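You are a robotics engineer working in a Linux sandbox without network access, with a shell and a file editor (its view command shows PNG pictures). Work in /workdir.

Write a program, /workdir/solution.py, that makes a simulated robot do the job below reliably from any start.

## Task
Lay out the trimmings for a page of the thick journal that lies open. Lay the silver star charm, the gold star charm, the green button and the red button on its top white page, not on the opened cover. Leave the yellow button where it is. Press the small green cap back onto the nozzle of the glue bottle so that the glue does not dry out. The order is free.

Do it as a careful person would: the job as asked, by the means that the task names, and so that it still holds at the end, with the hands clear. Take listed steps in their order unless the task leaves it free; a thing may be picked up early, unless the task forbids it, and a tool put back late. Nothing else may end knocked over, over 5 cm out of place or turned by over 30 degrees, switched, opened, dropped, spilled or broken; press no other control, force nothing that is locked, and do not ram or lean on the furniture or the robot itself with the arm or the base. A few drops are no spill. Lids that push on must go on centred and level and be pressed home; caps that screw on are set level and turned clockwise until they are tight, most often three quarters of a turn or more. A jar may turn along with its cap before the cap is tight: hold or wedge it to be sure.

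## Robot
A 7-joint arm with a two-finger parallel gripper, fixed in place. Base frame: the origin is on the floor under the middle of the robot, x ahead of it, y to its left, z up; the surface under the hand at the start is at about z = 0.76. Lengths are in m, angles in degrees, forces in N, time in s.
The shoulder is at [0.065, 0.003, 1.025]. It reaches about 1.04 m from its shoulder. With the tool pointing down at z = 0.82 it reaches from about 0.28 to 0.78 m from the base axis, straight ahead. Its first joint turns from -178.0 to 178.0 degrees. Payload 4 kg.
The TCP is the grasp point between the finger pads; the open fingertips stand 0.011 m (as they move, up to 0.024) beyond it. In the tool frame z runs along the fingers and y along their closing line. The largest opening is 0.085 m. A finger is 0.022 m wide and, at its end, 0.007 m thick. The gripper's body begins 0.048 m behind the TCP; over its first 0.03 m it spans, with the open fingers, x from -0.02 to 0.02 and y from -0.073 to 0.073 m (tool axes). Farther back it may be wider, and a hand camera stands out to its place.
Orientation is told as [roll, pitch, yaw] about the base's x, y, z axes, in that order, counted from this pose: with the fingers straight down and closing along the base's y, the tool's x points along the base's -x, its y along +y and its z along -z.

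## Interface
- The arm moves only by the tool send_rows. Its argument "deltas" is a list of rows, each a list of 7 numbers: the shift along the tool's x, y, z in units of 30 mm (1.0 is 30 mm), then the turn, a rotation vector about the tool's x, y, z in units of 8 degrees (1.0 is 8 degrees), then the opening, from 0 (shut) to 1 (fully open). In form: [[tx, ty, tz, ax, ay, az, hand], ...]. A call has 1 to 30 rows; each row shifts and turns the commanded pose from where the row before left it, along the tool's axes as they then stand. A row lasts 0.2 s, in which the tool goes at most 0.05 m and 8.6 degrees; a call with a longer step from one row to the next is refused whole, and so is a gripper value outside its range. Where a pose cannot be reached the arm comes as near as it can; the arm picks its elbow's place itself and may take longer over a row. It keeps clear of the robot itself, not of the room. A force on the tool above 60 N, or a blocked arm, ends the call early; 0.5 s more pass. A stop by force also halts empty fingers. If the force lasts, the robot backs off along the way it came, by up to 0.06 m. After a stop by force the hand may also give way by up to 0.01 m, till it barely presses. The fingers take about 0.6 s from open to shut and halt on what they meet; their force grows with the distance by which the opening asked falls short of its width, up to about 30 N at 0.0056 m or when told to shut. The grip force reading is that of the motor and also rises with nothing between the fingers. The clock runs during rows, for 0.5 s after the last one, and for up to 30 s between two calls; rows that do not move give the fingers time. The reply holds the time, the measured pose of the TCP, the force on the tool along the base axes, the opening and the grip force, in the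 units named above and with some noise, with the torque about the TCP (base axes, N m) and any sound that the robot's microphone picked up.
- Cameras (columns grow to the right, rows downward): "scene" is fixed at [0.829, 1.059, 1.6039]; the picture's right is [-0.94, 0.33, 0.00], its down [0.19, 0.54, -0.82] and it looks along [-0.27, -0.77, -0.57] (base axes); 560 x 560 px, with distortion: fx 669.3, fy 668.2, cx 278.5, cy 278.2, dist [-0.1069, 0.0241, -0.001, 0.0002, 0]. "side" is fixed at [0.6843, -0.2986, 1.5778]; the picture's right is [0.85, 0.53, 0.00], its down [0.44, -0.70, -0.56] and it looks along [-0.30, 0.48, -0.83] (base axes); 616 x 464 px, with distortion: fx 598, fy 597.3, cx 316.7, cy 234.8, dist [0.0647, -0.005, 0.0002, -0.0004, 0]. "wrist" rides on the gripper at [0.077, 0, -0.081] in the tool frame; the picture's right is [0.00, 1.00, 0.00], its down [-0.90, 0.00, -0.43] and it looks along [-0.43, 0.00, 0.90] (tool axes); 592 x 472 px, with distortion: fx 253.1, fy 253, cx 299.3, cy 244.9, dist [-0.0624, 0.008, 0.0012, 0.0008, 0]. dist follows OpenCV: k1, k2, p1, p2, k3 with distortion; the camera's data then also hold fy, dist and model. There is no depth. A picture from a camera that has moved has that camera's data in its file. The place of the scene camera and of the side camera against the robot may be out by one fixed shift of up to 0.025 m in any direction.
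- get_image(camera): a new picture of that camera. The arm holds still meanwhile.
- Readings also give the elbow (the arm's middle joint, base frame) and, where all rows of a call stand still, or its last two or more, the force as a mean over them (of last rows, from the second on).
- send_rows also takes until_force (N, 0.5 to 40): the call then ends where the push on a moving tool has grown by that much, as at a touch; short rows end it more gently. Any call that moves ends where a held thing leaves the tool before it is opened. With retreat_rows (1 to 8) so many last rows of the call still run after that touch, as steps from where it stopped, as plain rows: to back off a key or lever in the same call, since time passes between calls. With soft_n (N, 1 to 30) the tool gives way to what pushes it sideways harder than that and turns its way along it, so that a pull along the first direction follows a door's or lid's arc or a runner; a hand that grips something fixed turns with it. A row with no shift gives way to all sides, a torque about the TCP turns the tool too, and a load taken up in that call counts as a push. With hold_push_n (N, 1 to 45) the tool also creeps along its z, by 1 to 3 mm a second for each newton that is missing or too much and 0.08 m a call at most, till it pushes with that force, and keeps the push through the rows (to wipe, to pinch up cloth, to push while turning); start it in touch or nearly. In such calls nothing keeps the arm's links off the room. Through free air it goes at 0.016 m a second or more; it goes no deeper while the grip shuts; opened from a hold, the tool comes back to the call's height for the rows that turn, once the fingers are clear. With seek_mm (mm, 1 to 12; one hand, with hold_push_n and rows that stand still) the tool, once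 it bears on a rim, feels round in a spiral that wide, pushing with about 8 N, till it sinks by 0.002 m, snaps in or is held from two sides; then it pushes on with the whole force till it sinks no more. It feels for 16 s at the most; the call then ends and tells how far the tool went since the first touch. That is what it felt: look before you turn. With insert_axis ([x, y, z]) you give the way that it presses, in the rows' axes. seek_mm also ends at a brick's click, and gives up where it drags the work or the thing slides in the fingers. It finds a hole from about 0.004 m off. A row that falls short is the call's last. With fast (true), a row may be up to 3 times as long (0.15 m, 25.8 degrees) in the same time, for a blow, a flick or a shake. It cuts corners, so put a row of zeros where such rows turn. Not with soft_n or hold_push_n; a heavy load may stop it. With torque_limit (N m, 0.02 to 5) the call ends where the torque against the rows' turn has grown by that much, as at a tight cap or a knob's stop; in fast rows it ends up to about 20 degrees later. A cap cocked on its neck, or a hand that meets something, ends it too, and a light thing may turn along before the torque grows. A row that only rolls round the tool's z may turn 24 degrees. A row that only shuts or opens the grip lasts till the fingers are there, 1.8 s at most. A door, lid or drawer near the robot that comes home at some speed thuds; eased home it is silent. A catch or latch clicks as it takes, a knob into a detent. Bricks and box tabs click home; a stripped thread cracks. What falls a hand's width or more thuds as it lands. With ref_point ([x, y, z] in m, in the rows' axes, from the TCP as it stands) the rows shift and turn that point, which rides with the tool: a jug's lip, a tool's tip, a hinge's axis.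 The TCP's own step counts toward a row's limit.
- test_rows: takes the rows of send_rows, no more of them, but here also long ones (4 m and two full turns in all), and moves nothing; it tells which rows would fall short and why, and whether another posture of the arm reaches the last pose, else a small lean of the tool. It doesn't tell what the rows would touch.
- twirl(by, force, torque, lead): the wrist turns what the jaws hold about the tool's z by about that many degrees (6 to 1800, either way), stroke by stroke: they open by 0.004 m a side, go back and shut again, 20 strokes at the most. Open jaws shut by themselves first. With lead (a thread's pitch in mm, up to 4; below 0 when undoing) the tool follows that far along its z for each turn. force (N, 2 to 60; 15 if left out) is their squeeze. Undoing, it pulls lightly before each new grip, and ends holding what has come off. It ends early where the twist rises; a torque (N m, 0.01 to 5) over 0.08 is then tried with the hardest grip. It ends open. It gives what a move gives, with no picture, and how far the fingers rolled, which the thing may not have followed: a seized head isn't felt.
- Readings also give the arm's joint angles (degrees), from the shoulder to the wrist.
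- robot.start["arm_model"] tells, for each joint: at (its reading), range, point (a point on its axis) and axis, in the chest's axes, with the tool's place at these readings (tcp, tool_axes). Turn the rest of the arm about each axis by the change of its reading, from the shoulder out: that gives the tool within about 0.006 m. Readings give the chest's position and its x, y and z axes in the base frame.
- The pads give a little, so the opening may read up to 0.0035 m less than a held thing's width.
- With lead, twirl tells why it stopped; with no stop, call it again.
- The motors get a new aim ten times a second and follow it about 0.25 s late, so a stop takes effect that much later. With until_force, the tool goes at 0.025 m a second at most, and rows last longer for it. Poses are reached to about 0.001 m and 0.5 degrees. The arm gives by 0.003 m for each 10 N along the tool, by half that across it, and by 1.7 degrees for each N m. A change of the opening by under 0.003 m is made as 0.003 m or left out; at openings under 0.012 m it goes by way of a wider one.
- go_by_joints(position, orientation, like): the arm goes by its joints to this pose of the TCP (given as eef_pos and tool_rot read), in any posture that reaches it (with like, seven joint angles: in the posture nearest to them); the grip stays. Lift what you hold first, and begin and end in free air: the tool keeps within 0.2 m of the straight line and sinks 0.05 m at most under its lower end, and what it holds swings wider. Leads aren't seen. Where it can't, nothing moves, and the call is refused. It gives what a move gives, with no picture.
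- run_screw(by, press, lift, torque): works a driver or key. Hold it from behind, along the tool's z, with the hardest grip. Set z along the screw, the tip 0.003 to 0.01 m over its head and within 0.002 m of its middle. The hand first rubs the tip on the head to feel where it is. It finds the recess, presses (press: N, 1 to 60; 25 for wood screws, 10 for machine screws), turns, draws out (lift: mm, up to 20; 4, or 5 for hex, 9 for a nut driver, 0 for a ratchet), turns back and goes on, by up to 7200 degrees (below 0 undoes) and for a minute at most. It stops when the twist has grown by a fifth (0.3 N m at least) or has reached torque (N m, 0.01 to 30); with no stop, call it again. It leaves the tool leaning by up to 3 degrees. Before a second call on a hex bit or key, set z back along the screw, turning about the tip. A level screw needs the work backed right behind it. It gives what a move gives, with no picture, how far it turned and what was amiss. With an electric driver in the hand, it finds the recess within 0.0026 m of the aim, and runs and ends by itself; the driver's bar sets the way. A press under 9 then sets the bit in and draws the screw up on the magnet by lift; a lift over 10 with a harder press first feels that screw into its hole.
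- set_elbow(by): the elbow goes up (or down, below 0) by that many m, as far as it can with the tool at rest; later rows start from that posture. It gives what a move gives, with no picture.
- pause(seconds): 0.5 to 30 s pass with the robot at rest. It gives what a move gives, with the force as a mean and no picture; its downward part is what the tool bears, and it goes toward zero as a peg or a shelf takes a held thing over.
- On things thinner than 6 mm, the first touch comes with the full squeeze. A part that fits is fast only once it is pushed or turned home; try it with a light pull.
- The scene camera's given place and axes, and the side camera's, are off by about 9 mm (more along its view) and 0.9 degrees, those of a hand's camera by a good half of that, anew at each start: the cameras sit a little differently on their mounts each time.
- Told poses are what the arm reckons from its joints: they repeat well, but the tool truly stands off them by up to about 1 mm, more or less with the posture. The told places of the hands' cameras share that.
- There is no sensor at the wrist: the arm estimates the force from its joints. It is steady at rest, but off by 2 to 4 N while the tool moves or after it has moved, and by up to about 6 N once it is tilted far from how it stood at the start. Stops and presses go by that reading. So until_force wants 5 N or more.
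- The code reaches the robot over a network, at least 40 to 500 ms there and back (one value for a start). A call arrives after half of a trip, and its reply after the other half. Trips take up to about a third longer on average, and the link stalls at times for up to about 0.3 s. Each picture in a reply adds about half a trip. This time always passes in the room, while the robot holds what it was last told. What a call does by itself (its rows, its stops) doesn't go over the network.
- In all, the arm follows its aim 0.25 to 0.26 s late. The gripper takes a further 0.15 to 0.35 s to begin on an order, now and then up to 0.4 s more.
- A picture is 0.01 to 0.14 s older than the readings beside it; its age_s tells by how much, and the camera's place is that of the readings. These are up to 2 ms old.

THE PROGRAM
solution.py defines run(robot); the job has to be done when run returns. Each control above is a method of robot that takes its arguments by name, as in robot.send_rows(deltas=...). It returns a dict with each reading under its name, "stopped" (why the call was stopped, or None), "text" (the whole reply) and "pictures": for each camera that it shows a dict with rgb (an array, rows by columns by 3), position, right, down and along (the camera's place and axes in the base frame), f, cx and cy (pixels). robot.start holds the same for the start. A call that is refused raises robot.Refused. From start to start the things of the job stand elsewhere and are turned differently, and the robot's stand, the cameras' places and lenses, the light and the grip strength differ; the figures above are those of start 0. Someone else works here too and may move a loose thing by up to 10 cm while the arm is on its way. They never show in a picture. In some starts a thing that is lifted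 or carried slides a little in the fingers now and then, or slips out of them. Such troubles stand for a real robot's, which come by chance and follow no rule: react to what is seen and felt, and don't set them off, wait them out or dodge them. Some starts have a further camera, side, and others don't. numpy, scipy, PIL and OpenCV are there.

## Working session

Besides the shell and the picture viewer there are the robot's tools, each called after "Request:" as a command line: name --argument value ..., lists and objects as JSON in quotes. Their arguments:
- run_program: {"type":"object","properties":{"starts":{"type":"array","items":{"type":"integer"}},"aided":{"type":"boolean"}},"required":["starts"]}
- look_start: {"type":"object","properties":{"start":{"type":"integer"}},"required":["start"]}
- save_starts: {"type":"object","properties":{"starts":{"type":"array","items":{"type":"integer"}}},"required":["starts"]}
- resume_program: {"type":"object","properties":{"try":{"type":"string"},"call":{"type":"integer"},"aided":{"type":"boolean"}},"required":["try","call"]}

Start 0 reads:
time: 0.0
eef_pos: [0.3634, 0.0969, 1.1476]
tool_rot: [0.0, 0.1, -0.2]
force: [0.0, 0.0, 0.0]
moment: [0.0, 0.0, 0.0]
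grip_width: 0.0853
grasp_force: 0.1
joint angles: [118.0, -19.2, 76.0, 88.9, 18.7, 95.7, 139.0]
elbow: [0.131, -0.112, 1.4241]
chest position: [-0.0002, 0.0001, 1.0248]
chest axes: [[1.0, -0.0002, 0.0], [0.0002, 1.0, 0.0], [0.0, 0.0, 1.0]]
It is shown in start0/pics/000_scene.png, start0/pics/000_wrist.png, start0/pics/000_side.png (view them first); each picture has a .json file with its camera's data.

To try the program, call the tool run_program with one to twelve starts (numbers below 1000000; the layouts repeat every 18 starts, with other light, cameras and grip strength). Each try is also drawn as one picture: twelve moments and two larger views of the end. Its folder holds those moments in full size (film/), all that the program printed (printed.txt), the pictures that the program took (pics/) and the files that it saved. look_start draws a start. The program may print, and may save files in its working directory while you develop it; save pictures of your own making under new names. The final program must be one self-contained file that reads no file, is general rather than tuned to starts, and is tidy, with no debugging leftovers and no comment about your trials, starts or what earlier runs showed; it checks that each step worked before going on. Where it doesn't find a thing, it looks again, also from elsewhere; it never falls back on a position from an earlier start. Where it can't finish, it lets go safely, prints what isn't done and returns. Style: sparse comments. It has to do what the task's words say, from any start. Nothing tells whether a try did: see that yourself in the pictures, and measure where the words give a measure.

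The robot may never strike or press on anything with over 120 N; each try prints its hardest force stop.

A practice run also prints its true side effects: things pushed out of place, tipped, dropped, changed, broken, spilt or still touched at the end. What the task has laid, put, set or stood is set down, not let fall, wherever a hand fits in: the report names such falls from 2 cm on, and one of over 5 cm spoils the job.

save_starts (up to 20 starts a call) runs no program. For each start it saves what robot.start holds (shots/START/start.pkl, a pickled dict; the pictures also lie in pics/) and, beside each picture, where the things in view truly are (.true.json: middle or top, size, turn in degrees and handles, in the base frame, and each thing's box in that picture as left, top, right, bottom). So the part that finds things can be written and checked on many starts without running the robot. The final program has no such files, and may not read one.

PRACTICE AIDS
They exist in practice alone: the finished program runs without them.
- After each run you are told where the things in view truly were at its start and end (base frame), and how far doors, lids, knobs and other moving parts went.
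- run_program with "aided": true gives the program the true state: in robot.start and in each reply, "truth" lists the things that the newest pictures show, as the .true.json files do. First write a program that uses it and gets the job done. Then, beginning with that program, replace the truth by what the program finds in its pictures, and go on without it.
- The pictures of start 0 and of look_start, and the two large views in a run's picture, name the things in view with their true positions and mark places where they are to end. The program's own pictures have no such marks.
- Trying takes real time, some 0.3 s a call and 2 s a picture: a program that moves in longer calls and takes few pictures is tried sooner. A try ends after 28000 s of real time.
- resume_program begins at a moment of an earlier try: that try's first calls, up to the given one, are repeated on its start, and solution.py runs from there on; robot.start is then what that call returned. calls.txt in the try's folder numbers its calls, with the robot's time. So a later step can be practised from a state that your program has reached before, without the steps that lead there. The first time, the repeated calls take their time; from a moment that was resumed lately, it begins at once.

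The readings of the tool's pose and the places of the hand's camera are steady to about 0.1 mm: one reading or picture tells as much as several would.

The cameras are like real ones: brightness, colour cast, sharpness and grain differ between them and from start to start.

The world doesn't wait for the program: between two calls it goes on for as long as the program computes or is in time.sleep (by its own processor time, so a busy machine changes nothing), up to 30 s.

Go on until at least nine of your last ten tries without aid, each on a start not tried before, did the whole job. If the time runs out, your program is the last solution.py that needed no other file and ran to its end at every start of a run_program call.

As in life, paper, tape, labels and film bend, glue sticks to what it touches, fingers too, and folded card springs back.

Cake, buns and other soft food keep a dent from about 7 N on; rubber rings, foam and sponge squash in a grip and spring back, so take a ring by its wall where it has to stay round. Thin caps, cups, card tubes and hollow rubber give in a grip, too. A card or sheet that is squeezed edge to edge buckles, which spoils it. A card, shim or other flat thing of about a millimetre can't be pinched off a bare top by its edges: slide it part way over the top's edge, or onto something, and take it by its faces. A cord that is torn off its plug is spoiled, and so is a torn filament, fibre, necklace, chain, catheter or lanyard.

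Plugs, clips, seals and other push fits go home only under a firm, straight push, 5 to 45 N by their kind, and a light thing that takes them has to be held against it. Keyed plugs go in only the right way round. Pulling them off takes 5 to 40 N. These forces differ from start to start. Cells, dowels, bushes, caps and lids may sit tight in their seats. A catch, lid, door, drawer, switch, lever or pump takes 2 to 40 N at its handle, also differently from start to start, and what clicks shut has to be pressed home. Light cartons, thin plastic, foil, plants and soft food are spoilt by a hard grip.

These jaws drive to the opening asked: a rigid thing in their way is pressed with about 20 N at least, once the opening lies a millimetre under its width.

```bash
cd /workdir; ls -laR . | head -50; cat start0/pics/*.json; nproc; free -g; python3 -c "import cv2, scipy, numpy; print(cv2.__version__, scipy.__version__, numpy.__version__)"
```

```text
.:
total 16
drwxr-xr-x  4 agent agent 4096 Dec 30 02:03 .
drwxr-xr-x 22 root  root  4096 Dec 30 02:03 ..
drwxr-xr-x  2 agent agent 4096 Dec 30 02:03 pics
drwxr-xr-x  3 agent agent 4096 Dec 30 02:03 start0

./pics:
total 8
drwxr-xr-x 2 agent agent 4096 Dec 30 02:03 .
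drwxr-xr-x 4 agent agent 4096 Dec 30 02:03 ..

./start0:
total 12
drwxr-xr-x 3 agent agent 4096 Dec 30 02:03 .
drwxr-xr-x 4 agent agent 4096 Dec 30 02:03 ..
drwxr-xr-x 2 agent agent 4096 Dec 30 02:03 pics

./start0/pics:
total 1380
drwxr-xr-x 2 agent agent   4096 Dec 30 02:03 .
drwxr-xr-x 3 agent agent   4096 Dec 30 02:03 ..
-rw-r--r-- 1 agent agent    273 Jan  1  1970 000_scene.json
-rw-r--r-- 1 agent agent 486424 Jan  1  1970 000_scene.png
-rw-r--r-- 1 agent agent    275 Jan  1  1970 000_side.json
-rw-r--r-- 1 agent agent 514088 Jan  1  1970 000_side.png
-rw-r--r-- 1 agent agent    272 Jan  1  1970 000_wrist.json
-rw-r--r-- 1 agent agent 388421 Jan  1  1970 000_wrist.png
{"position": [0.829, 1.059, 1.6039], "right": [-0.9435, 0.3313, 0.0], "down": [0.1896, 0.5399, -0.8201], "along": [-0.2717, -0.7738, -0.5722], "f": 669.3, "cx": 278.5, "cy": 278.2, "fy": 668.2, "dist": [-0.1069, 0.0241, -0.001, 0.0002, 0], "model": "radial", "age_s": 0.08}{"position": [0.6843, -0.2986, 1.5778], "right": [0.846, 0.5332, 0.0], "down": [0.4407, -0.6992, -0.5629], "along": [-0.3001, 0.4762, -0.8265], "f": 598.0, "cx": 316.7, "cy": 234.8, "fy": 597.3, "dist": [0.0647, -0.005, 0.0002, -0.0004, 0], "model": "radial", "age_s": 0.082}{"position": [0.2861, 0.0976, 1.2289], "right": [0.0044, 1.0, -0.0007], "down": [0.9028, -0.0037, 0.4301], "along": [0.43, -0.0025, -0.9028], "f": 253.1, "cx": 299.3, "cy": 244.9, "fy": 253.0, "dist": [-0.0624, 0.008, 0.0012, 0.0008, 0], "model": "radial", "age_s": 0.032}2
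               total        used        free      shared  buff/cache   available
Mem:               3           0           3           0           0           3
Swap:              0           0           0
4.12.0 1.16.1 2.3.5
```

View /workdir/start0/pics/000_scene.png

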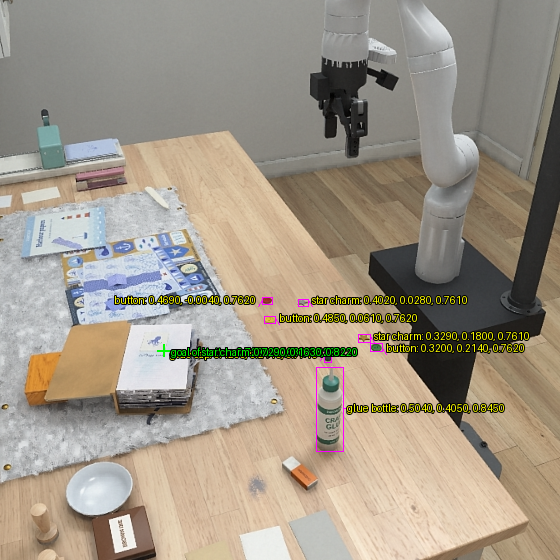

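View /workdir/start0/pics/000_wrist.png

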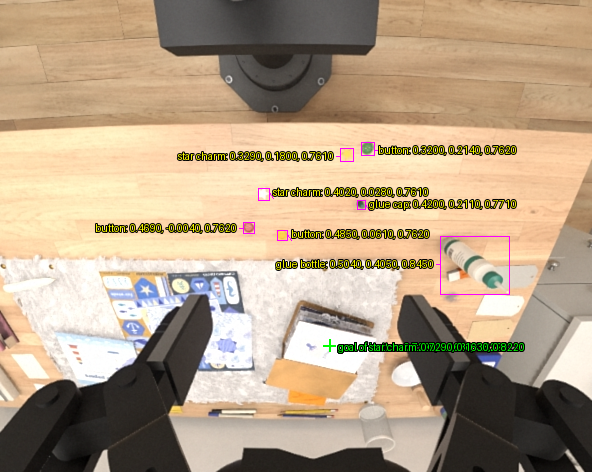

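View /workdir/start0/pics/000_side.png

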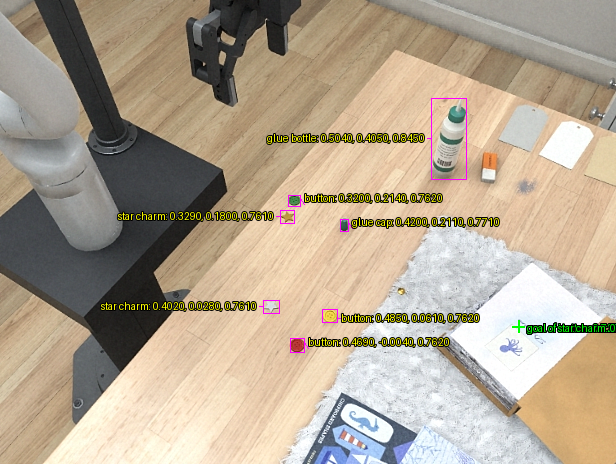

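Request:
save_starts --starts '[0,1,2,3,4,5,6,7,8,9,10,11,12,13,14,15,16,17]'

```text
shots/0: start.pkl, pics/000_scene.true.json, pics/000_wrist.true.json, pics/000_side.true.json
shots/1: start.pkl, pics/000_scene.true.json, pics/000_wrist.true.json, pics/000_side.true.json
shots/2: start.pkl, pics/000_scene.true.json, pics/000_wrist.true.json, pics/000_side.true.json
shots/3: start.pkl, pics/000_scene.true.json, pics/000_wrist.true.json, pics/000_side.true.json
shots/4: start.pkl, pics/000_scene.true.json, pics/000_wrist.true.json, pics/000_side.true.json
shots/5: start.pkl, pics/000_scene.true.json, pics/000_wrist.true.json, pics/000_side.true.json
shots/6: start.pkl, pics/000_scene.true.json, pics/000_wrist.true.json, pics/000_side.true.json
shots/7: start.pkl, pics/000_scene.true.json, pics/000_wrist.true.json, pics/000_side.true.json
shots/8: start.pkl, pics/000_scene.true.json, pics/000_wrist.true.json, pics/000_side.true.json
shots/9: start.pkl, pics/000_scene.true.json, pics/000_wrist.true.json, pics/000_side.true.json
shots/10: start.pkl, pics/000_scene.true.json, pics/000_wrist.true.json, pics/000_side.true.json
shots/11: start.pkl, pics/000_scene.true.json, pics/000_wrist.true.json, pics/000_side.true.json
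shots/12: start.pkl, pics/000_scene.true.json, pics/000_wrist.true.json, pics/000_side.true.json
shots/13: start.pkl, pics/000_scene.true.json, pics/000_wrist.true.json, pics/000_side.true.json
shots/14: start.pkl, pics/000_scene.true.json, pics/000_wrist.true.json, pics/000_side.true.json
shots/15: start.pkl, pics/000_scene.true.json, pics/000_wrist.true.json, pics/000_side.true.json
shots/16: start.pkl, pics/000_scene.true.json, pics/000_wrist.true.json, pics/000_side.true.json
shots/17: start.pkl, pics/000_scene.true.json, pics/000_wrist.true.json, pics/000_side.true.json
```

```bash
cd /workdir; ls -R shots/0; cat shots/0/pics/000_wrist.true.json; echo; cat shots/0/pics/000_scene.true.json; python3 -c "
import pickle
d=pickle.load(open('shots/0/start.pkl','rb'))
for k,v in d.items():
    if k=='pictures':
        for c,p in v.items(): print(c,{a:(b if a!='rgb' else b.shape) for a,b in p.items()})
    else: print(k,repr(v))
"
```

```text
shots/0:
pics
start.pkl

shots/0/pics:
000_scene.json
000_scene.png
000_scene.true.json
000_side.json
000_side.png
000_side.true.json
000_wrist.json
000_wrist.png
000_wrist.true.json
{"time_s": 0.0, "things": [{"name": "star charm", "centre": [0.402, 0.028, 0.761], "size": [0.022, 0.023, 0.003], "yaw": 16.0, "tilt": 0, "foot_top_z": [0.76, 0.763], "box": [258, 188, 269, 200]}, {"name": "journal's first page", "top": [0.729, 0.163, 0.822], "size": [0.096, 0.15], "yaw": 162.0}, {"name": "button", "centre": [0.469, -0.004, 0.762], "size": [0.022, 0.021, 0.004], "yaw": 71.0, "tilt": 0, "foot_top_z": [0.76, 0.764], "box": [243, 222, 254, 233]}, {"name": "button", "centre": [0.32, 0.214, 0.762], "size": [0.022, 0.021, 0.004], "yaw": -123.0, "tilt": 0, "foot_top_z": [0.76, 0.764], "box": [361, 142, 374, 155]}, {"name": "star charm", "centre":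 [0.329, 0.18, 0.761], "size": [0.022, 0.023, 0.003], "yaw": 136.0, "tilt": 0, "foot_top_z": [0.76, 0.763], "box": [340, 148, 353, 161]}, {"name": "glue bottle", "centre": [0.504, 0.405, 0.845], "size": [0.038, 0.038, 0.17], "yaw": -77.0, "tilt": 0, "foot_top_z": [0.76, 0.93], "box": [440, 236, 509, 294]}, {"name": "glue cap", "centre": [0.42, 0.211, 0.771], "size": [0.014, 0.014, 0.021], "yaw": -90.0, "tilt": 0, "foot_top_z": [0.76, 0.781], "box": [357, 200, 365, 209]}, {"name": "button", "centre": [0.485, 0.061, 0.762], "size": [0.022, 0.021, 0.004], "yaw": -90.0, "tilt": 0, "foot_top_z": [0.76, 0.764], "box": [277, 230, 287, 240]}]}
{"time_s": 0.0, "things": [{"name": "star charm", "centre": [0.402, 0.028, 0.761], "size": [0.022, 0.023, 0.003], "yaw": 16.0, "tilt": 0, "foot_top_z": [0.76, 0.763], "box": [298, 299, 308, 306]}, {"name": "journal's first page", "top": [0.729, 0.163, 0.822], "size": [0.096, 0.15], "yaw": 162.0}, {"name": "button", "centre": [0.469, -0.004, 0.762], "size": [0.022, 0.021, 0.004], "yaw": 71.0, "tilt": 0, "foot_top_z": [0.76, 0.764], "box": [262, 297, 272, 304]}, {"name": "button", "centre": [0.32, 0.214, 0.762], "size": [0.022, 0.021, 0.004], "yaw": -123.0, "tilt": 0, "foot_top_z": [0.76, 0.764], "box": [370, 343, 382, 351]}, {"name": "star charm", "centre": [0.329, 0.18, 0.761], "size": [0.022, 0.023, 0.003], "yaw": 136.0, "tilt": 0, "foot_top_z": [0.76, 0.763], "box": [358, 334, 370, 342]}, {"name": "glue bottle", "centre": [0.504, 0.405, 0.845], "size": [0.038, 0.038, 0.17], "yaw": -77.0, "tilt": 0, "foot_top_z": [0.76, 0.93], "box": [316, 367, 343, 451]}, {"name": "glue cap", "centre": [0.42, 0.211, 0.771], "size": [0.014, 0.014, 0.021], "yaw": -90.0, "tilt": 0, "foot_top_z": [0.76, 0.781], "box": [324, 349, 331, 362]}, {"name": "button",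 "centre": [0.485, 0.061, 0.762], "size": [0.022, 0.021, 0.004], "yaw": -90.0, "tilt": 0, "foot_top_z": [0.76, 0.764], "box": [264, 316, 275, 323]}]}stopped None
text 'time: 0.0\neef_pos: [0.3634, 0.0969, 1.1476]\ntool_rot: [0.0, 0.1, -0.2]\nforce: [0.0, 0.0, 0.0]\nmoment: [0.0, 0.0, 0.0]\ngrip_width: 0.0853\ngrasp_force: 0.1\njoint angles: [118.0, -19.2, 76.0, 88.9, 18.7, 95.7, 139.0]\nelbow: [0.131, -0.112, 1.4241]\nchest position: [-0.0002, 0.0001, 1.0248]\nchest axes: [[1.0, -0.0002, 0.0], [0.0002, 1.0, 0.0], [0.0, 0.0, 1.0]]'
time 0.0
eef_pos [0.3634, 0.0969, 1.1476]
tool_rot [0.0, 0.1, -0.2]
force [0.0, 0.0, 0.0]
moment [0.0, 0.0, 0.0]
grip_width 0.0853
grasp_force 0.1
joint angles [118.0, -19.2, 76.0, 88.9, 18.7, 95.7, 139.0]
elbow [0.131, -0.112, 1.4241]
chest position [-0.0002, 0.0001, 1.0248]
chest axes [[1.0, -0.0002, 0.0], [0.0002, 1.0, 0.0], [0.0, 0.0, 1.0]]
scene {'position': array([0.829 , 1.059 , 1.6039]), 'right': array([-0.9435,  0.3313,  0.    ]), 'down': array([ 0.1896,  0.5399, -0.8201]), 'along': array([-0.2717, -0.7738, -0.5722]), 'f': 669.3, 'cx': 278.5, 'cy': 278.2, 'fy': 668.2, 'dist': array([-0.1069,  0.0241, -0.001 ,  0.0002,  0.    ]), 'model': 'radial', 'age_s': 0.08, 'rgb': (560, 560, 3)}
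wrist {'position': array([0.2861, 0.0976, 1.2289]), 'right': array([ 4.4e-03,  1.0e+00, -7.0e-04]), 'down': array([ 0.9028, -0.0037,  0.4301]), 'along': array([ 0.43  , -0.0025, -0.9028]), 'f': 253.1, 'cx': 299.3, 'cy': 244.9, 'fy': 253.0, 'dist': array([-0.0624,  0.008 ,  0.0012,  0.0008,  0.    ]), 'model': 'radial', 'age_s': 0.032, 'rgb': (472, 592, 3)}
side {'position': array([ 0.6843, -0.2986,  1.5778]), 'right': array([0.846 , 0.5332, 0.    ]), 'down': array([ 0.4407, -0.6992, -0.5629]), 'along': array([-0.3001,  0.4762, -0.8265]), 'f': 598.0, 'cx': 316.7, 'cy': 234.8, 'fy': 597.3, 'dist': array([ 0.0647, -0.005 ,  0.0002, -0.0004,  0.    ]), 'model': 'radial', 'age_s': 0.082, 'rgb': (464, 616, 3)}
arm_model {'at': [118.02, -19.23, 76.04, 88.86, 18.71, 95.69, 138.98], 'range': [[-175.0, 175.0], [-126.0, 126.0], [-175.0, 175.0], [2.0, 145.0], [-175.0, 175.0], [-117.0, 117.0], [-175.0, 175.0]], 'point': [[0.06, 0.0, -0.1284], [0.0647, 0.0025, 0.0], [0.1029, -0.0557, 0.1986], [0.1314, -0.1124, 0.3993], [0.2841, 0.0277, 0.4218], [0.3638, 0.0968, 0.4322], [0.3635, 0.0969, 0.2648]], 'axis': [[0.0, 0.0, 1.0], [-0.8828, -0.4698, 0.0], [-0.1547, 0.2908, -0.9442], [-0.6434, 0.6956, 0.3197], [-0.7526, -0.6511, -0.0983], [-0.6543, 0.7563, 0.0005], [0.0009, 0.0002, 1.0]], 'slides': [False, False, False, False, False, False, False], 'tcp': [0.3634, 0.0969, 0.1227], 'tool_axes': [[-1.0, 0.0026, 0.0009], [0.0026, 1.0, -0.0002], [-0.0009, -0.0002, -1.0]]}
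```

```bash
cd /workdir; cat > truths.py <<'E'
import json,pickle,sys,glob,numpy as np
for s in sorted(int(p.split('/')[1]) for p in glob.glob('shots/*')):
    d=pickle.load(open(f'shots/{s}/start.pkl','rb'))
    th={}
    for c in d['pictures']:
        for t in json.load(open(f'shots/{s}/pics/000_{c}.true.json'))['things']:
            th[(t['name'],tuple(t.get('centre',t.get('top'))))]=t
    print('---',s,d['eef_pos'],d['tool_rot'],d['chest position'],list(d['pictures']), d['pictures']['wrist']['f'],d['pictures']['wrist']['rgb'].shape, d['joint angles'])
    for k,t in sorted(th.items()):
        print('   ',k,t['size'],t['yaw'],t.get('tilt'),t.get('foot_top_z'))
E
python3 truths.py
python3 - <<'E'
import cv2,pickle,numpy as np
for cam in ['wrist','scene','side']:
  for g in range(3):
    ims=[]
    for s in range(g*6,g*6+6):
        d=pickle.load(open(f'/workdir/shots/{s}/start.pkl','rb'))
        im=cv2.resize(d['pictures'][cam]['rgb'][:,:,::-1],(592,472 if cam!='scene' else 592)) if cam in d['pictures'] else np.zeros((472,592,3),np.uint8)
        im=im.copy();cv2.putText(im,str(s),(5,25),0,0.8,(0,0,255),2)
        ims.append(im)
    cv2.imwrite(f'/workdir/m_{cam}{g}.png',np.vstack([np.hstack(ims[:3]),np.hstack(ims[3:])]))
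E
```

```text
--- 0 [0.3634, 0.0969, 1.1476] [0.0, 0.1, -0.2] [-0.0002, 0.0001, 1.0248] ['scene', 'wrist', 'side'] 253.1 (472, 592, 3) [118.0, -19.2, 76.0, 88.9, 18.7, 95.7, 139.0]
    ('button', (0.32, 0.214, 0.762)) [0.022, 0.021, 0.004] -123.0 0 [0.76, 0.764]
    ('button', (0.469, -0.004, 0.762)) [0.022, 0.021, 0.004] 71.0 0 [0.76, 0.764]
    ('button', (0.485, 0.061, 0.762)) [0.022, 0.021, 0.004] -90.0 0 [0.76, 0.764]
    ('glue bottle', (0.504, 0.405, 0.845)) [0.038, 0.038, 0.17] -77.0 0 [0.76, 0.93]
    ('glue cap', (0.42, 0.211, 0.771)) [0.014, 0.014, 0.021] -90.0 0 [0.76, 0.781]
    ("journal's first page", (0.729, 0.163, 0.822)) [0.096, 0.15] 162.0 None None
    ('star charm', (0.329, 0.18, 0.761)) [0.022, 0.023, 0.003] 136.0 0 [0.76, 0.763]
    ('star charm', (0.402, 0.028, 0.761)) [0.022, 0.023, 0.003] 16.0 0 [0.76, 0.763]
--- 1 [0.2149, 0.3087, 1.1105] [0.0, 0.1, 0.0] [0.0, -0.0, 1.0248] ['scene', 'wrist', 'side'] 253.1 (472, 592, 3) [62.4, 4.4, -0.7, 90.1, 0.0, 85.6, 116.9]
    ('button', (0.457, -0.024, 0.762)) [0.022, 0.021, 0.004] -141.0 0 [0.76, 0.764]
    ('button', (0.629, 0.273, 0.762)) [0.022, 0.021, 0.004] 90.0 0 [0.76, 0.764]
    ('glue bottle', (0.535, 0.268, 0.845)) [0.038, 0.038, 0.17] -75.0 0 [0.76, 0.93]
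    ("journal's first page", (0.769, 0.149, 0.84)) [0.096, 0.15] 14.0 None None
    ('star charm', (0.408, 0.149, 0.761)) [0.022, 0.023, 0.003] 11.0 0 [0.76, 0.763]
    ('star charm', (0.464, 0.412, 0.761)) [0.022, 0.023, 0.003] -24.0 0 [0.76, 0.763]
--- 2 [0.4367, -0.1442, 1.1061] [0.0, 0.0, 0.0] [0.0, 0.0001, 1.0247] ['scene', 'wrist', 'side'] 253.1 (472, 592, 3) [4.0, 13.0, 32.9, 82.3, -7.0, 86.8, -151.4]
    ('button', (0.386, -0.248, 0.762)) [0.022, 0.021, 0.004] -161.0 0 [0.76, 0.764]
    ('button', (0.474, -0.112, 0.762)) [0.022, 0.021, 0.004] -71.0 0 [0.76, 0.764]
    ('button', (0.485, -0.255, 0.762)) [0.022, 0.021, 0.004] -90.0 0 [0.76, 0.764]Traceback (most recent call last):
  File "/workdir/truths.py", line 10, in <module>
    print('   ',k,t['size'],t['yaw'],t.get('tilt'),t.get('foot_top_z'))
                  ~^^^^^^^^
KeyError: 'size'
```

```bash
cd /workdir; sed -i "s/t\['size'\],t\['yaw'\]/t.get('size'),t.get('yaw')/" truths.py; python3 truths.py; cat shots/2/pics/000_wrist.true.json
```

```text
--- 0 [0.3634, 0.0969, 1.1476] [0.0, 0.1, -0.2] [-0.0002, 0.0001, 1.0248] ['scene', 'wrist', 'side'] 253.1 (472, 592, 3) [118.0, -19.2, 76.0, 88.9, 18.7, 95.7, 139.0]
    ('button', (0.32, 0.214, 0.762)) [0.022, 0.021, 0.004] -123.0 0 [0.76, 0.764]
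    ('button', (0.469, -0.004, 0.762)) [0.022, 0.021, 0.004] 71.0 0 [0.76, 0.764]
    ('button', (0.485, 0.061, 0.762)) [0.022, 0.021, 0.004] -90.0 0 [0.76, 0.764]
    ('glue bottle', (0.504, 0.405, 0.845)) [0.038, 0.038, 0.17] -77.0 0 [0.76, 0.93]
    ('glue cap', (0.42, 0.211, 0.771)) [0.014, 0.014, 0.021] -90.0 0 [0.76, 0.781]
    ("journal's first page", (0.729, 0.163, 0.822)) [0.096, 0.15] 162.0 None None
    ('star charm', (0.329, 0.18, 0.761)) [0.022, 0.023, 0.003] 136.0 0 [0.76, 0.763]
    ('star charm', (0.402, 0.028, 0.761)) [0.022, 0.023, 0.003] 16.0 0 [0.76, 0.763]
--- 1 [0.2149, 0.3087, 1.1105] [0.0, 0.1, 0.0] [0.0, -0.0, 1.0248] ['scene', 'wrist', 'side'] 253.1 (472, 592, 3) [62.4, 4.4, -0.7, 90.1, 0.0, 85.6, 116.9]
    ('button', (0.457, -0.024, 0.762)) [0.022, 0.021, 0.004] -141.0 0 [0.76, 0.764]
    ('button', (0.629, 0.273, 0.762)) [0.022, 0.021, 0.004] 90.0 0 [0.76, 0.764]
    ('glue bottle', (0.535, 0.268, 0.845)) [0.038, 0.038, 0.17] -75.0 0 [0.76, 0.93]
    ("journal's first page", (0.769, 0.149, 0.84)) [0.096, 0.15] 14.0 None None
    ('star charm', (0.408, 0.149, 0.761)) [0.022, 0.023, 0.003] 11.0 0 [0.76, 0.763]
    ('star charm', (0.464, 0.412, 0.761)) [0.022, 0.023, 0.003] -24.0 0 [0.76, 0.763]
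--- 2 [0.4367, -0.1442, 1.1061] [0.0, 0.0, 0.0] [0.0, 0.0001, 1.0247] ['scene', 'wrist', 'side'] 253.1 (472, 592, 3) [4.0, 13.0, 32.9, 82.3, -7.0, 86.8, -151.4]
    ('button', (0.386, -0.248, 0.762)) [0.022, 0.021, 0.004] -161.0 0 [0.76, 0.764]
    ('button', (0.474, -0.112, 0.762)) [0.022, 0.021, 0.004] -71.0 0 [0.76, 0.764]
    ('button', (0.485, -0.255, 0.762)) [0.022, 0.021, 0.004] -90.0 0 [0.76, 0.764]
    ('fair winds sticker', (0.626, -0.254, 0.774)) None None None None
    ('glue bottle', (0.366, 0.039, 0.845)) [0.038, 0.038, 0.17] -74.0 0 [0.76, 0.93]
    ('glue cap', (0.42, -0.105, 0.771)) [0.014, 0.014, 0.021] -90.0 0 [0.76, 0.781]
    ('herring sticker', (0.67, -0.255, 0.774)) None None None None
    ("journal's first page", (0.715, 0.171, 0.822)) [0.096, 0.15] -142.0 None None
    ('kelp chipboard shape', (0.6, -0.111, 0.775)) [0.037, 0.037, 0.001] -90.0 0 [0.774, 0.775]
    ('kelp sticker', (0.593, -0.254, 0.774)) None None None None
    ('lighthouse chipboard shape', (0.612, -0.03, 0.775)) [0.028, 0.071, 0.001] -90.0 0 [0.774, 0.775]
    ('sailing boat chipboard shape', (0.598, -0.067, 0.775)) [0.044, 0.04, 0.001] -90.0 0 [0.774, 0.775]
    ('seahorse chipboard shape', (0.61, -0.001, 0.775)) [0.029, 0.071, 0.001] -90.0 0 [0.774, 0.775]
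    ('star charm', (0.294, 0.028, 0.761)) [0.022, 0.023, 0.003] 99.0 0 [0.76, 0.763]
    ('star charm', (0.482, -0.186, 0.761)) [0.022, 0.023, 0.003] 9.0 0 [0.76, 0.763]
    ('starfish sticker', (0.621, -0.192, 0.774)) None None None None
--- 3 [0.3272, 0.3218, 1.0622] [0.0, 0.0, 0.1] [0.0, 0.0002, 1.0248] ['scene', 'wrist', 'side'] 253.1 (472, 592, 3) [50.5, 15.1, 0.6, 85.8, -0.1, 79.0, 130.1]
    ('button', (0.372, -0.253, 0.762)) [0.022, 0.021, 0.004] -134.0 0 [0.76, 0.764]
    ('button', (0.392, -0.37, 0.762)) [0.022, 0.021, 0.004] -21.0 0 [0.76, 0.764]
    ('eraser', (0.57, 0.45, 0.766)) [0.062, 0.022, 0.012] -70.0 0 [0.76, 0.772]
    ('glue bottle', (0.428, 0.2, 0.845)) [0.038, 0.038, 0.17] 29.0 0 [0.76, 0.93]
    ("journal's first page", (0.746, 0.143, 0.834)) [0.096, 0.15] 106.0 None None
    ('star charm', (0.35, -0.155, 0.761)) [0.022, 0.023, 0.003] 45.0 0 [0.76, 0.763]
    ('star charm', (0.458, -0.118, 0.761)) [0.022, 0.023, 0.003] -75.0 0 [0.76, 0.763]
--- 4 [0.1549, 0.3425, 1.125] [0.0, 0.0, 0.0] [-0.0, 0.0001, 1.0249] ['scene', 'wrist', 'side'] 253.1 (472, 592, 3) [74.1, 5.7, -0.2, 86.0, 0.0, 88.4, 105.7]
    ('button', (0.439, 0.008, 0.762)) [0.022, 0.021, 0.004] -95.0 0 [0.76, 0.764]
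    ('button', (0.519, 0.105, 0.762)) [0.022, 0.021, 0.004] -31.0 0 [0.76, 0.764]
    ('glue bottle', (0.365, 0.466, 0.845)) [0.038, 0.038, 0.17] 13.0 0 [0.76, 0.93]
    ("journal's first page", (0.716, 0.124, 0.835)) [0.096, 0.15] -74.0 None None
    ('star charm', (0.354, 0.165, 0.761)) [0.022, 0.023, 0.003] 37.0 0 [0.76, 0.763]
    ('star charm', (0.4, 0.305, 0.761)) [0.022, 0.023, 0.003] -91.0 0 [0.76, 0.763]
--- 5 [0.3383, 0.2915, 1.0859] [0.0, 0.0, 0.0] [0.0002, 0.0, 1.0247] ['scene', 'wrist', 'side'] 253.1 (472, 592, 3) [46.5, 12.5, 0.5, 84.8, -0.1, 82.7, 134.0]
    ('button', (0.474, 0.432, 0.762)) [0.022, 0.021, 0.004] -4.0 0 [0.76, 0.764]
    ('button', (0.501, 0.026, 0.762)) [0.022, 0.021, 0.004] 18.0 0 [0.76, 0.764]
    ('button', (0.535, 0.097, 0.762)) [0.022, 0.021, 0.004] -90.0 0 [0.76, 0.764]
    ('first journal insert', (0.699, 0.224, 0.832)) None None None None
    ('glue bottle', (0.53, 0.447, 0.845)) [0.038, 0.038, 0.17] 134.0 0 [0.76, 0.93]
    ('glue cap', (0.47, 0.247, 0.771)) [0.014, 0.014, 0.021] -90.0 0 [0.76, 0.781]
    ('journal cover', (0.602, 0.279, 0.796)) None None None None
    ("journal's first page", (0.704, 0.222, 0.838)) [0.096, 0.15] -27.0 None None
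    ('star charm', (0.369, 0.478, 0.761)) [0.022, 0.023, 0.003] 20.0 0 [0.76, 0.763]
    ('star charm', (0.431, 0.108, 0.761)) [0.022, 0.023, 0.003] -100.0 0 [0.76, 0.763]
--- 6 [0.237, 0.3912, 1.0687] [0.0, 0.0, 0.0] [-0.0001, -0.0, 1.0249] ['scene', 'wrist', 'side'] 253.1 (472, 592, 3) [64.0, 16.5, -2.0, 82.7, 0.6, 80.8, 114.0]
    ('button', (0.315, -0.036, 0.762)) [0.022, 0.021, 0.004] -138.0 0 [0.76, 0.764]
    ('button', (0.513, 0.001, 0.762)) [0.022, 0.021, 0.004] 91.0 0 [0.76, 0.764]
    ('glue bottle', (0.432, 0.341, 0.845)) [0.038, 0.038, 0.17] -79.0 0 [0.76, 0.93]
    ("journal's first page", (0.715, 0.074, 0.835)) [0.096, 0.15] -74.0 None None
    ('star charm', (0.303, 0.282, 0.761)) [0.022, 0.023, 0.003] -94.0 0 [0.76, 0.763]
    ('star charm', (0.349, 0.008, 0.761)) [0.022, 0.023, 0.003] -143.0 0 [0.76, 0.763]
--- 7 [0.4117, -0.1992, 1.1] [0.0, 0.0, -0.1] [-0.0, -0.0001, 1.0247] ['scene', 'wrist', 'side'] 253.1 (472, 592, 3) [-11.6, 12.6, 23.6, 82.9, -5.0, 85.5, -145.0]
    ('button', (0.352, -0.059, 0.762)) [0.022, 0.021, 0.004] -24.0 0 [0.76, 0.764]
    ('button', (0.517, -0.238, 0.762)) [0.022, 0.021, 0.004] -148.0 0 [0.76, 0.764]
    ('button', (0.535, -0.196, 0.762)) [0.022, 0.021, 0.004] -90.0 0 [0.76, 0.764]
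    ('fair winds sticker', (0.676, -0.254, 0.774)) None None None None
    ('glue bottle', (0.421, 0.184, 0.845)) [0.038, 0.038, 0.17] -35.0 0 [0.76, 0.93]
    ('glue cap', (0.47, -0.046, 0.771)) [0.014, 0.014, 0.021] -90.0 0 [0.76, 0.781]
    ("journal's first page", (0.77, 0.184, 0.835)) [0.096, 0.15] -60.0 None None
    ('kelp chipboard shape', (0.65, -0.11, 0.775)) [0.037, 0.037, 0.001] -90.0 0 [0.774, 0.775]
    ('kelp sticker', (0.643, -0.254, 0.774)) None None None None
    ('lighthouse chipboard shape', (0.662, -0.03, 0.775)) [0.028, 0.071, 0.001] -90.0 0 [0.774, 0.775]
    ('sailing boat chipboard shape', (0.648, -0.067, 0.775)) [0.044, 0.04, 0.001] -90.0 0 [0.774, 0.775]
    ('star charm', (0.493, 0.176, 0.761)) [0.022, 0.023, 0.003] 148.0 0 [0.76, 0.763]
    ('star charm', (0.536, -0.066, 0.761)) [0.022, 0.023, 0.003] -39.0 0 [0.76, 0.763]
    ('starfish sticker', (0.671, -0.192, 0.774)) None None None None
--- 8 [0.4481, 0.1038, 1.0995] [0.0, 0.0, 0.0] [-0.0, -0.0002, 1.0248] ['scene', 'wrist', 'side'] 253.1 (472, 592, 3) [-26.9, 21.6, -61.6, 81.5, 18.9, 87.9, 146.4]
    ('button', (0.297, -0.058, 0.762)) [0.022, 0.021, 0.004] -116.0 0 [0.76, 0.764]
    ('button', (0.484, 0.055, 0.762)) [0.022, 0.021, 0.004] -70.0 0 [0.76, 0.764]
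    ('first journal insert', (0.665, 0.237, 0.827)) None None None None
    ('glue bottle', (0.35, 0.279, 0.845)) [0.038, 0.038, 0.17] -154.0 0 [0.76, 0.93]
    ('glue cap', (0.42, -0.062, 0.771)) [0.014, 0.014, 0.021] -90.0 0 [0.76, 0.781]
    ('journal', (0.671, 0.24, 0.78)) [0.17, 0.224, 0.014] 56.0 0 [0.773, 0.787]
    ('journal cover', (0.626, 0.131, 0.801)) None None None None
    ("journal's first page", (0.667, 0.243, 0.833)) [0.096, 0.15] 71.0 None None
    ('kelp chipboard shape', (0.6, -0.061, 0.775)) [0.037, 0.037, 0.001] -90.0 0 [0.774, 0.775]
    ('lighthouse chipboard shape', (0.612, 0.02, 0.775)) [0.028, 0.071, 0.001] -90.0 0 [0.774, 0.775]
    ('sailing boat chipboard shape', (0.598, -0.017, 0.775)) [0.044, 0.04, 0.001] -90.0 0 [0.774, 0.775]
    ('seahorse chipboard shape', (0.61, 0.049, 0.775)) [0.029, 0.071, 0.001] -90.0 0 [0.774, 0.775]
    ('second journal insert', (0.665, 0.241, 0.806)) None None None None
    ('star charm', (0.356, 0.018, 0.761)) [0.022, 0.023, 0.003] -156.0 0 [0.76, 0.763]
    ('star charm', (0.412, 0.165, 0.761)) [0.022, 0.023, 0.003] 86.0 0 [0.76, 0.763]
    ('third journal insert', (0.665, 0.244, 0.794)) None None None None
--- 9 [0.3757, 0.0292, 1.1351] [0.0, -0.1, -0.1] [0.0, 0.0001, 1.025] ['scene', 'wrist', 'side'] 253.1 (472, 592, 3) [109.6, -25.3, 72.1, 91.4, 24.2, 96.2, 143.5]
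    ('button', (0.503, -0.179, 0.762)) [0.022, 0.021, 0.004] -91.0 0 [0.76, 0.764]
    ('button', (0.535, -0.013, 0.762)) [0.022, 0.021, 0.004] -90.0 0 [0.76, 0.764]
    ('button', (0.577, 0.209, 0.762)) [0.022, 0.021, 0.004] -20.0 0 [0.76, 0.764]
    ('glue bottle', (0.39, 0.357, 0.845)) [0.038, 0.038, 0.17] -166.0 0 [0.76, 0.93]
    ('glue cap', (0.47, 0.137, 0.771)) [0.014, 0.014, 0.021] -90.0 0 [0.76, 0.781]
    ("journal's first page", (0.766, 0.179, 0.822)) [0.096, 0.15] -151.0 None None
    ('star charm', (0.372, -0.012, 0.761)) [0.022, 0.023, 0.003] 61.0 0 [0.76, 0.763]
    ('star charm', (0.411, 0.026, 0.761)) [0.022, 0.023, 0.003] 120.0 0 [0.76, 0.763]
--- 10 [0.3591, 0.1128, 1.1712] [0.0, 0.0, 0.0] [0.0001, -0.0002, 1.0248] ['scene', 'wrist', 'side'] 253.1 (472, 592, 3) [1.0, 1.6, -20.1, 82.1, 0.6, 96.4, 158.9]
    ('button', (0.342, 0.013, 0.762)) [0.022, 0.021, 0.004] -34.0 0 [0.76, 0.764]
    ('button', (0.456, 0.089, 0.762)) [0.022, 0.021, 0.004] 45.0 0 [0.76, 0.764]
    ('button', (0.485, 0.103, 0.762)) [0.022, 0.021, 0.004] -90.0 0 [0.76, 0.764]
    ('glue bottle', (0.466, 0.453, 0.845)) [0.038, 0.038, 0.17] -146.0 0 [0.76, 0.93]
    ('glue cap', (0.42, 0.253, 0.771)) [0.014, 0.014, 0.021] -90.0 0 [0.76, 0.781]
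    ("journal's first page", (0.716, 0.124, 0.835)) [0.096, 0.15] -74.0 None None
    ('star charm', (0.472, 0.367, 0.761)) [0.022, 0.023, 0.003] 61.0 0 [0.76, 0.763]
    ('star charm', (0.516, 0.265, 0.761)) [0.022, 0.023, 0.003] 97.0 0 [0.76, 0.763]
--- 11 [0.3761, 0.265, 1.0938] [0.0, 0.0, 0.0] [-0.0001, -0.0, 1.0248] ['scene', 'wrist', 'side'] 253.1 (472, 592, 3) [29.5, 14.4, -13.7, 81.5, 3.4, 84.5, 136.8]
    ('button', (0.381, -0.037, 0.762)) [0.022, 0.021, 0.004] -130.0 0 [0.76, 0.764]
    ('button', (0.495, -0.302, 0.762)) [0.022, 0.021, 0.004] -10.0 0 [0.76, 0.764]
    ('glue bottle', (0.395, 0.164, 0.845)) [0.038, 0.038, 0.17] 180.0 0 [0.76, 0.93]
    ("journal's first page", (0.759, 0.235, 0.835)) [0.096, 0.15] 104.0 None None
    ('star charm', (0.437, 0.024, 0.761)) [0.022, 0.023, 0.003] 143.0 0 [0.76, 0.763]
    ('star charm', (0.487, -0.212, 0.761)) [0.022, 0.023, 0.003] 43.0 0 [0.76, 0.763]
--- 12 [0.361, 0.1063, 1.1712] [0.0, 0.0, 0.0] [-0.0002, 0.0001, 1.0246] ['scene', 'wrist', 'side'] 253.1 (472, 592, 3) [2.1, 1.5, -17.7, 82.2, 0.4, 96.4, 160.3]
    ('button', (0.44, -0.049, 0.762)) [0.022, 0.021, 0.004] 11.0 0 [0.76, 0.764]
    ('button', (0.562, -0.313, 0.762)) [0.022, 0.021, 0.004] -108.0 0 [0.76, 0.764]
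    ('glue bottle', (0.41, -0.113, 0.845)) [0.038, 0.038, 0.17] -179.0 0 [0.76, 0.93]
    ("journal's first page", (0.705, 0.139, 0.836)) [0.096, 0.15] -29.0 None None
    ('star charm', (0.512, -0.145, 0.761)) [0.022, 0.023, 0.003] 83.0 0 [0.76, 0.763]
    ('star charm', (0.517, 0.052, 0.761)) [0.022, 0.023, 0.003] 134.0 0 [0.76, 0.763]
--- 13 [0.4217, -0.1172, 1.0853] [-0.1, -0.1, 0.2] [-0.0001, 0.0002, 1.0248] ['scene', 'wrist', 'side'] 253.1 (472, 592, 3) [18.7, 10.8, 45.4, 90.1, -7.6, 82.3, -152.6]
    ('button', (0.352, 0.031, 0.762)) [0.022, 0.021, 0.004] -14.0 0 [0.76, 0.764]
    ('button', (0.485, -0.174, 0.762)) [0.022, 0.021, 0.004] -90.0 0 [0.76, 0.764]
    ('button', (0.511, -0.233, 0.762)) [0.022, 0.021, 0.004] 143.0 0 [0.76, 0.764]
    ('fair winds sticker', (0.626, -0.304, 0.774)) None None None None
    ('glue bottle', (0.377, 0.304, 0.845)) [0.038, 0.038, 0.17] -48.0 0 [0.76, 0.93]
    ('glue cap', (0.42, -0.024, 0.771)) [0.014, 0.014, 0.021] -90.0 0 [0.76, 0.781]
    ('jellyfish chipboard shape', (0.705, -0.058, 0.775)) [0.054, 0.101, 0.001] -90.0 0 [0.774, 0.775]
    ("journal's first page", (0.743, 0.196, 0.835)) [0.096, 0.15] 5.0 None None
    ('kelp chipboard shape', (0.6, -0.16, 0.775)) [0.037, 0.037, 0.001] -90.0 0 [0.774, 0.775]
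    ('kelp sticker', (0.593, -0.304, 0.774)) None None None None
    ('lighthouse chipboard shape', (0.612, -0.08, 0.775)) [0.028, 0.071, 0.001] -90.0 0 [0.774, 0.775]
    ('sailing boat chipboard shape', (0.598, -0.117, 0.775)) [0.044, 0.04, 0.001] -90.0 0 [0.774, 0.775]
    ('seahorse chipboard shape', (0.61, -0.051, 0.775)) [0.029, 0.071, 0.001] -90.0 0 [0.774, 0.775]
    ('star charm', (0.353, 0.157, 0.761)) [0.022, 0.023, 0.003] 173.0 0 [0.76, 0.763]
    ('star charm', (0.522, -0.145, 0.761)) [0.022, 0.023, 0.003] 4.0 0 [0.76, 0.763]
    ('starfish sticker', (0.621, -0.242, 0.774)) None None None None
--- 14 [0.3577, 0.2882, 1.105] [0.0, 0.1, 0.0] [-0.0001, -0.0001, 1.0247] ['scene', 'wrist', 'side'] 253.1 (472, 592, 3) [43.7, 13.9, -0.2, 79.5, 0.0, 86.7, 136.0]
    ('button', (0.407, 0.318, 0.762)) [0.022, 0.021, 0.004] 81.0 0 [0.76, 0.764]
    ('button', (0.489, 0.325, 0.762)) [0.022, 0.021, 0.004] 121.0 0 [0.76, 0.764]
    ('button', (0.585, 0.122, 0.762)) [0.022, 0.021, 0.004] -90.0 0 [0.76, 0.764]
    ('glue bottle', (0.567, 0.403, 0.845)) [0.038, 0.038, 0.17] 125.0 0 [0.76, 0.93]
    ('glue cap', (0.52, 0.272, 0.771)) [0.014, 0.014, 0.021] -90.0 0 [0.76, 0.781]
    ("journal's first page", (0.772, 0.237, 0.836)) [0.096, 0.15] -49.0 None None
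    ('star charm', (0.502, 0.536, 0.761)) [0.022, 0.023, 0.003] -68.0 0 [0.76, 0.763]
    ('star charm', (0.554, 0.122, 0.761)) [0.022, 0.023, 0.003] -134.0 0 [0.76, 0.763]
--- 15 [0.4211, 0.2007, 1.0844] [0.0, 0.0, 0.0] [0.0001, -0.0001, 1.0247] ['scene', 'wrist', 'side'] 253.1 (472, 592, 3) [2.4, 17.4, -36.8, 82.3, 10.4, 83.6, 140.9]
    ('button', (0.553, -0.181, 0.762)) [0.022, 0.021, 0.004] -39.0 0 [0.76, 0.764]
    ('button', (0.608, 0.022, 0.762)) [0.022, 0.021, 0.004] -108.0 0 [0.76, 0.764]
    ('first journal insert', (0.767, 0.163, 0.829)) None None None None
    ('glue bottle', (0.543, 0.139, 0.845)) [0.038, 0.038, 0.17] -64.0 0 [0.76, 0.93]
    ('glue cap', (0.406, 0.02, 0.771)) [0.014, 0.014, 0.021] -90.0 0 [0.76, 0.781]
    ("journal's first page", (0.766, 0.169, 0.835)) [0.096, 0.15] 91.0 None None
    ('second journal insert', (0.765, 0.166, 0.806)) None None None None
    ('star charm', (0.482, -0.083, 0.761)) [0.022, 0.023, 0.003] -142.0 0 [0.76, 0.763]
    ('star charm', (0.583, -0.026, 0.761)) [0.022, 0.023, 0.003] -122.0 0 [0.76, 0.763]
--- 16 [0.4196, -0.1875, 1.1344] [0.0, 0.1, 0.0] [0.0001, 0.0, 1.0248] ['scene', 'wrist', 'side'] 253.1 (472, 592, 3) [-6.3, 13.0, 28.6, 76.7, -6.1, 91.9, -145.8]
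    ('button', (0.493, 0.012, 0.762)) [0.022, 0.021, 0.004] -125.0 0 [0.76, 0.764]
    ('button', (0.511, -0.02, 0.762)) [0.022, 0.021, 0.004] 36.0 0 [0.76, 0.764]
    ('button', (0.535, -0.251, 0.762)) [0.022, 0.021, 0.004] -90.0 0 [0.76, 0.764]
    ('fair winds sticker', (0.676, -0.254, 0.774)) None None None None
    ('glue bottle', (0.554, 0.281, 0.845)) [0.038, 0.038, 0.17] 6.0 0 [0.76, 0.93]
    ('glue cap', (0.47, -0.101, 0.771)) [0.014, 0.014, 0.021] -90.0 0 [0.76, 0.781]
    ("journal's first page", (0.73, 0.198, 0.836)) [0.096, 0.15] -87.0 None None
    ('kelp chipboard shape', (0.65, -0.111, 0.775)) [0.037, 0.037, 0.001] -90.0 0 [0.774, 0.775]
    ('kelp sticker', (0.643, -0.254, 0.774)) None None None None
    ('sailing boat chipboard shape', (0.648, -0.067, 0.775)) [0.044, 0.04, 0.001] -90.0 0 [0.774, 0.775]
    ('star charm', (0.463, -0.165, 0.761)) [0.022, 0.023, 0.003] 138.0 0 [0.76, 0.763]
    ('star charm', (0.496, -0.238, 0.761)) [0.022, 0.023, 0.003] -154.0 0 [0.76, 0.763]
    ('starfish sticker', (0.671, -0.192, 0.774)) None None None None
--- 17 [0.3728, -0.0543, 1.1538] [0.0, -0.1, 0.1] [0.0, 0.0001, 1.0247] ['scene', 'wrist', 'side'] 253.1 (472, 592, 3) [-124.5, -28.3, -70.7, 84.9, -27.4, 103.5, -130.6]
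    ('button', (0.42, -0.13, 0.762)) [0.022, 0.021, 0.004] -90.0 0 [0.76, 0.764]
    ('button', (0.438, -0.265, 0.762)) [0.022, 0.021, 0.004] -57.0 0 [0.76, 0.764]
    ('button', (0.519, 0.057, 0.762)) [0.022, 0.021, 0.004] -42.0 0 [0.76, 0.764]
    ('glue bottle', (0.367, 0.148, 0.845)) [0.038, 0.038, 0.17] 59.0 0 [0.76, 0.93]
    ('glue cap', (0.355, 0.02, 0.771)) [0.014, 0.014, 0.021] -90.0 0 [0.76, 0.781]
    ("journal's first page", (0.679, 0.132, 0.834)) [0.096, 0.15] 107.0 None None
    ('star charm', (0.417, 0.319, 0.761)) [0.022, 0.023, 0.003] -84.0 0 [0.76, 0.763]
    ('star charm', (0.535, 0.253, 0.761)) [0.022, 0.023, 0.003] -134.0 0 [0.76, 0.763]
{"time_s": 0.0, "things": [{"name": "star charm", "centre": [0.482, -0.186, 0.761], "size": [0.022, 0.023, 0.003], "yaw": 9.0, "tilt": 0, "foot_top_z": [0.76, 0.763], "box": [269, 191, 281, 203]}, {"name": "journal's first page", "top": [0.715, 0.171, 0.822], "size": [0.096, 0.15], "yaw": -142.0}, {"name": "button", "centre": [0.474, -0.112, 0.762], "size": [0.022, 0.021, 0.004], "yaw": -71.0, "tilt": 0, "foot_top_z": [0.76, 0.764], "box": [312, 187, 324, 199]}, {"name": "button", "centre": [0.386, -0.248, 0.762], "size": [0.022, 0.021, 0.004], "yaw": -161.0, "tilt": 0, "foot_top_z": [0.76, 0.764], "box": [226, 132, 240, 146]}, {"name": "star charm", "centre": [0.294, 0.028, 0.761], "size": [0.022, 0.023, 0.003], "yaw": 99.0, "tilt": 0, "foot_top_z": [0.76, 0.763], "box": [408, 62, 423, 80]}, {"name": "glue bottle", "centre": [0.366, 0.039, 0.845], "size": [0.038, 0.038, 0.17], "yaw": -74.0, "tilt": 0, "foot_top_z": [0.76, 0.93], "box": [403, 106, 488, 144]}, {"name": "glue cap", "centre": [0.42, -0.105, 0.771], "size": [0.014, 0.014, 0.021], "yaw": -90.0, "tilt": 0, "foot_top_z": [0.76, 0.781], "box": [318, 156, 327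, 164]}, {"name": "button", "centre": [0.485, -0.255, 0.762], "size": [0.022, 0.021, 0.004], "yaw": -90.0, "tilt": 0, "foot_top_z": [0.76, 0.764], "box": [229, 193, 242, 206]}, {"name": "kelp chipboard shape", "centre": [0.6, -0.111, 0.775], "size": [0.037, 0.037, 0.001], "yaw": -90.0, "tilt": 0, "foot_top_z": [0.774, 0.775], "box": [308, 252, 328, 269]}, {"name": "sailing boat chipboard shape", "centre": [0.598, -0.067, 0.775], "size": [0.044, 0.04, 0.001], "yaw": -90.0, "tilt": 0, "foot_top_z": [0.774, 0.775], "box": [329, 250, 352, 268]}, {"name": "starfish sticker", "centre": [0.621, -0.192, 0.774], "corners": [[0.651, -0.218, 0.774], [0.651, -0.166, 0.774], [0.601, -0.166, 0.774], [0.601, -0.218, 0.774]], "top_z": 0.774, "own_corners": [[0.601, -0.166, 0.774], [0.601, -0.218, 0.774], [0.651, -0.218, 0.774], [0.651, -0.166, 0.774]], "lies_open": 1.0, "box": [261, 251, 289, 278]}, {"name": "kelp sticker", "centre": [0.593, -0.254, 0.774], "corners": [[0.607, -0.282, 0.774], [0.607, -0.225, 0.774], [0.579, -0.225, 0.774], [0.579, -0.282, 0.774]], "top_z": 0.774, "own_corners": [[0.579, -0.225, 0.774], [0.579, -0.282, 0.774], [0.607, -0.282, 0.774], [0.607, -0.225, 0.774]], "lies_open": 1.0, "box": [225, 250, 259, 265]}, {"name": "lighthouse chipboard shape", "centre": [0.612, -0.03, 0.775], "size": [0.028, 0.071, 0.001], "yaw": -90.0, "tilt": 0, "foot_top_z": [0.774, 0.775], "box": [353, 249, 367, 281]}, {"name": "fair winds sticker", "centre": [0.626, -0.254, 0.774], "corners": [[0.638, -0.282, 0.774], [0.638, -0.225, 0.774], [0.614, -0.225, 0.774], [0.614, -0.282, 0.774]], "top_z": 0.774, "own_corners": [[0.614, -0.225, 0.774], [0.614, -0.282, 0.774], [0.638, -0.282, 0.774], [0.638, -0.225, 0.774]], "lies_open": 1.0, "box": [227, 267, 260, 278]}, {"name": "seahorse chipboard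 shape", "centre": [0.61, -0.001, 0.775], "size": [0.029, 0.071, 0.001], "yaw": -90.0, "tilt": 0, "foot_top_z": [0.774, 0.775], "box": [367, 248, 383, 280]}, {"name": "herring sticker", "centre": [0.67, -0.255, 0.774], "corners": [[0.694, -0.283, 0.774], [0.694, -0.227, 0.774], [0.646, -0.227, 0.774], [0.646, -0.283, 0.774]], "top_z": 0.774, "own_corners": [[0.646, -0.227, 0.774], [0.646, -0.283, 0.774], [0.694, -0.283, 0.774], [0.694, -0.227, 0.774]], "lies_open": 1.0, "box": [230, 280, 261, 301]}]}
```

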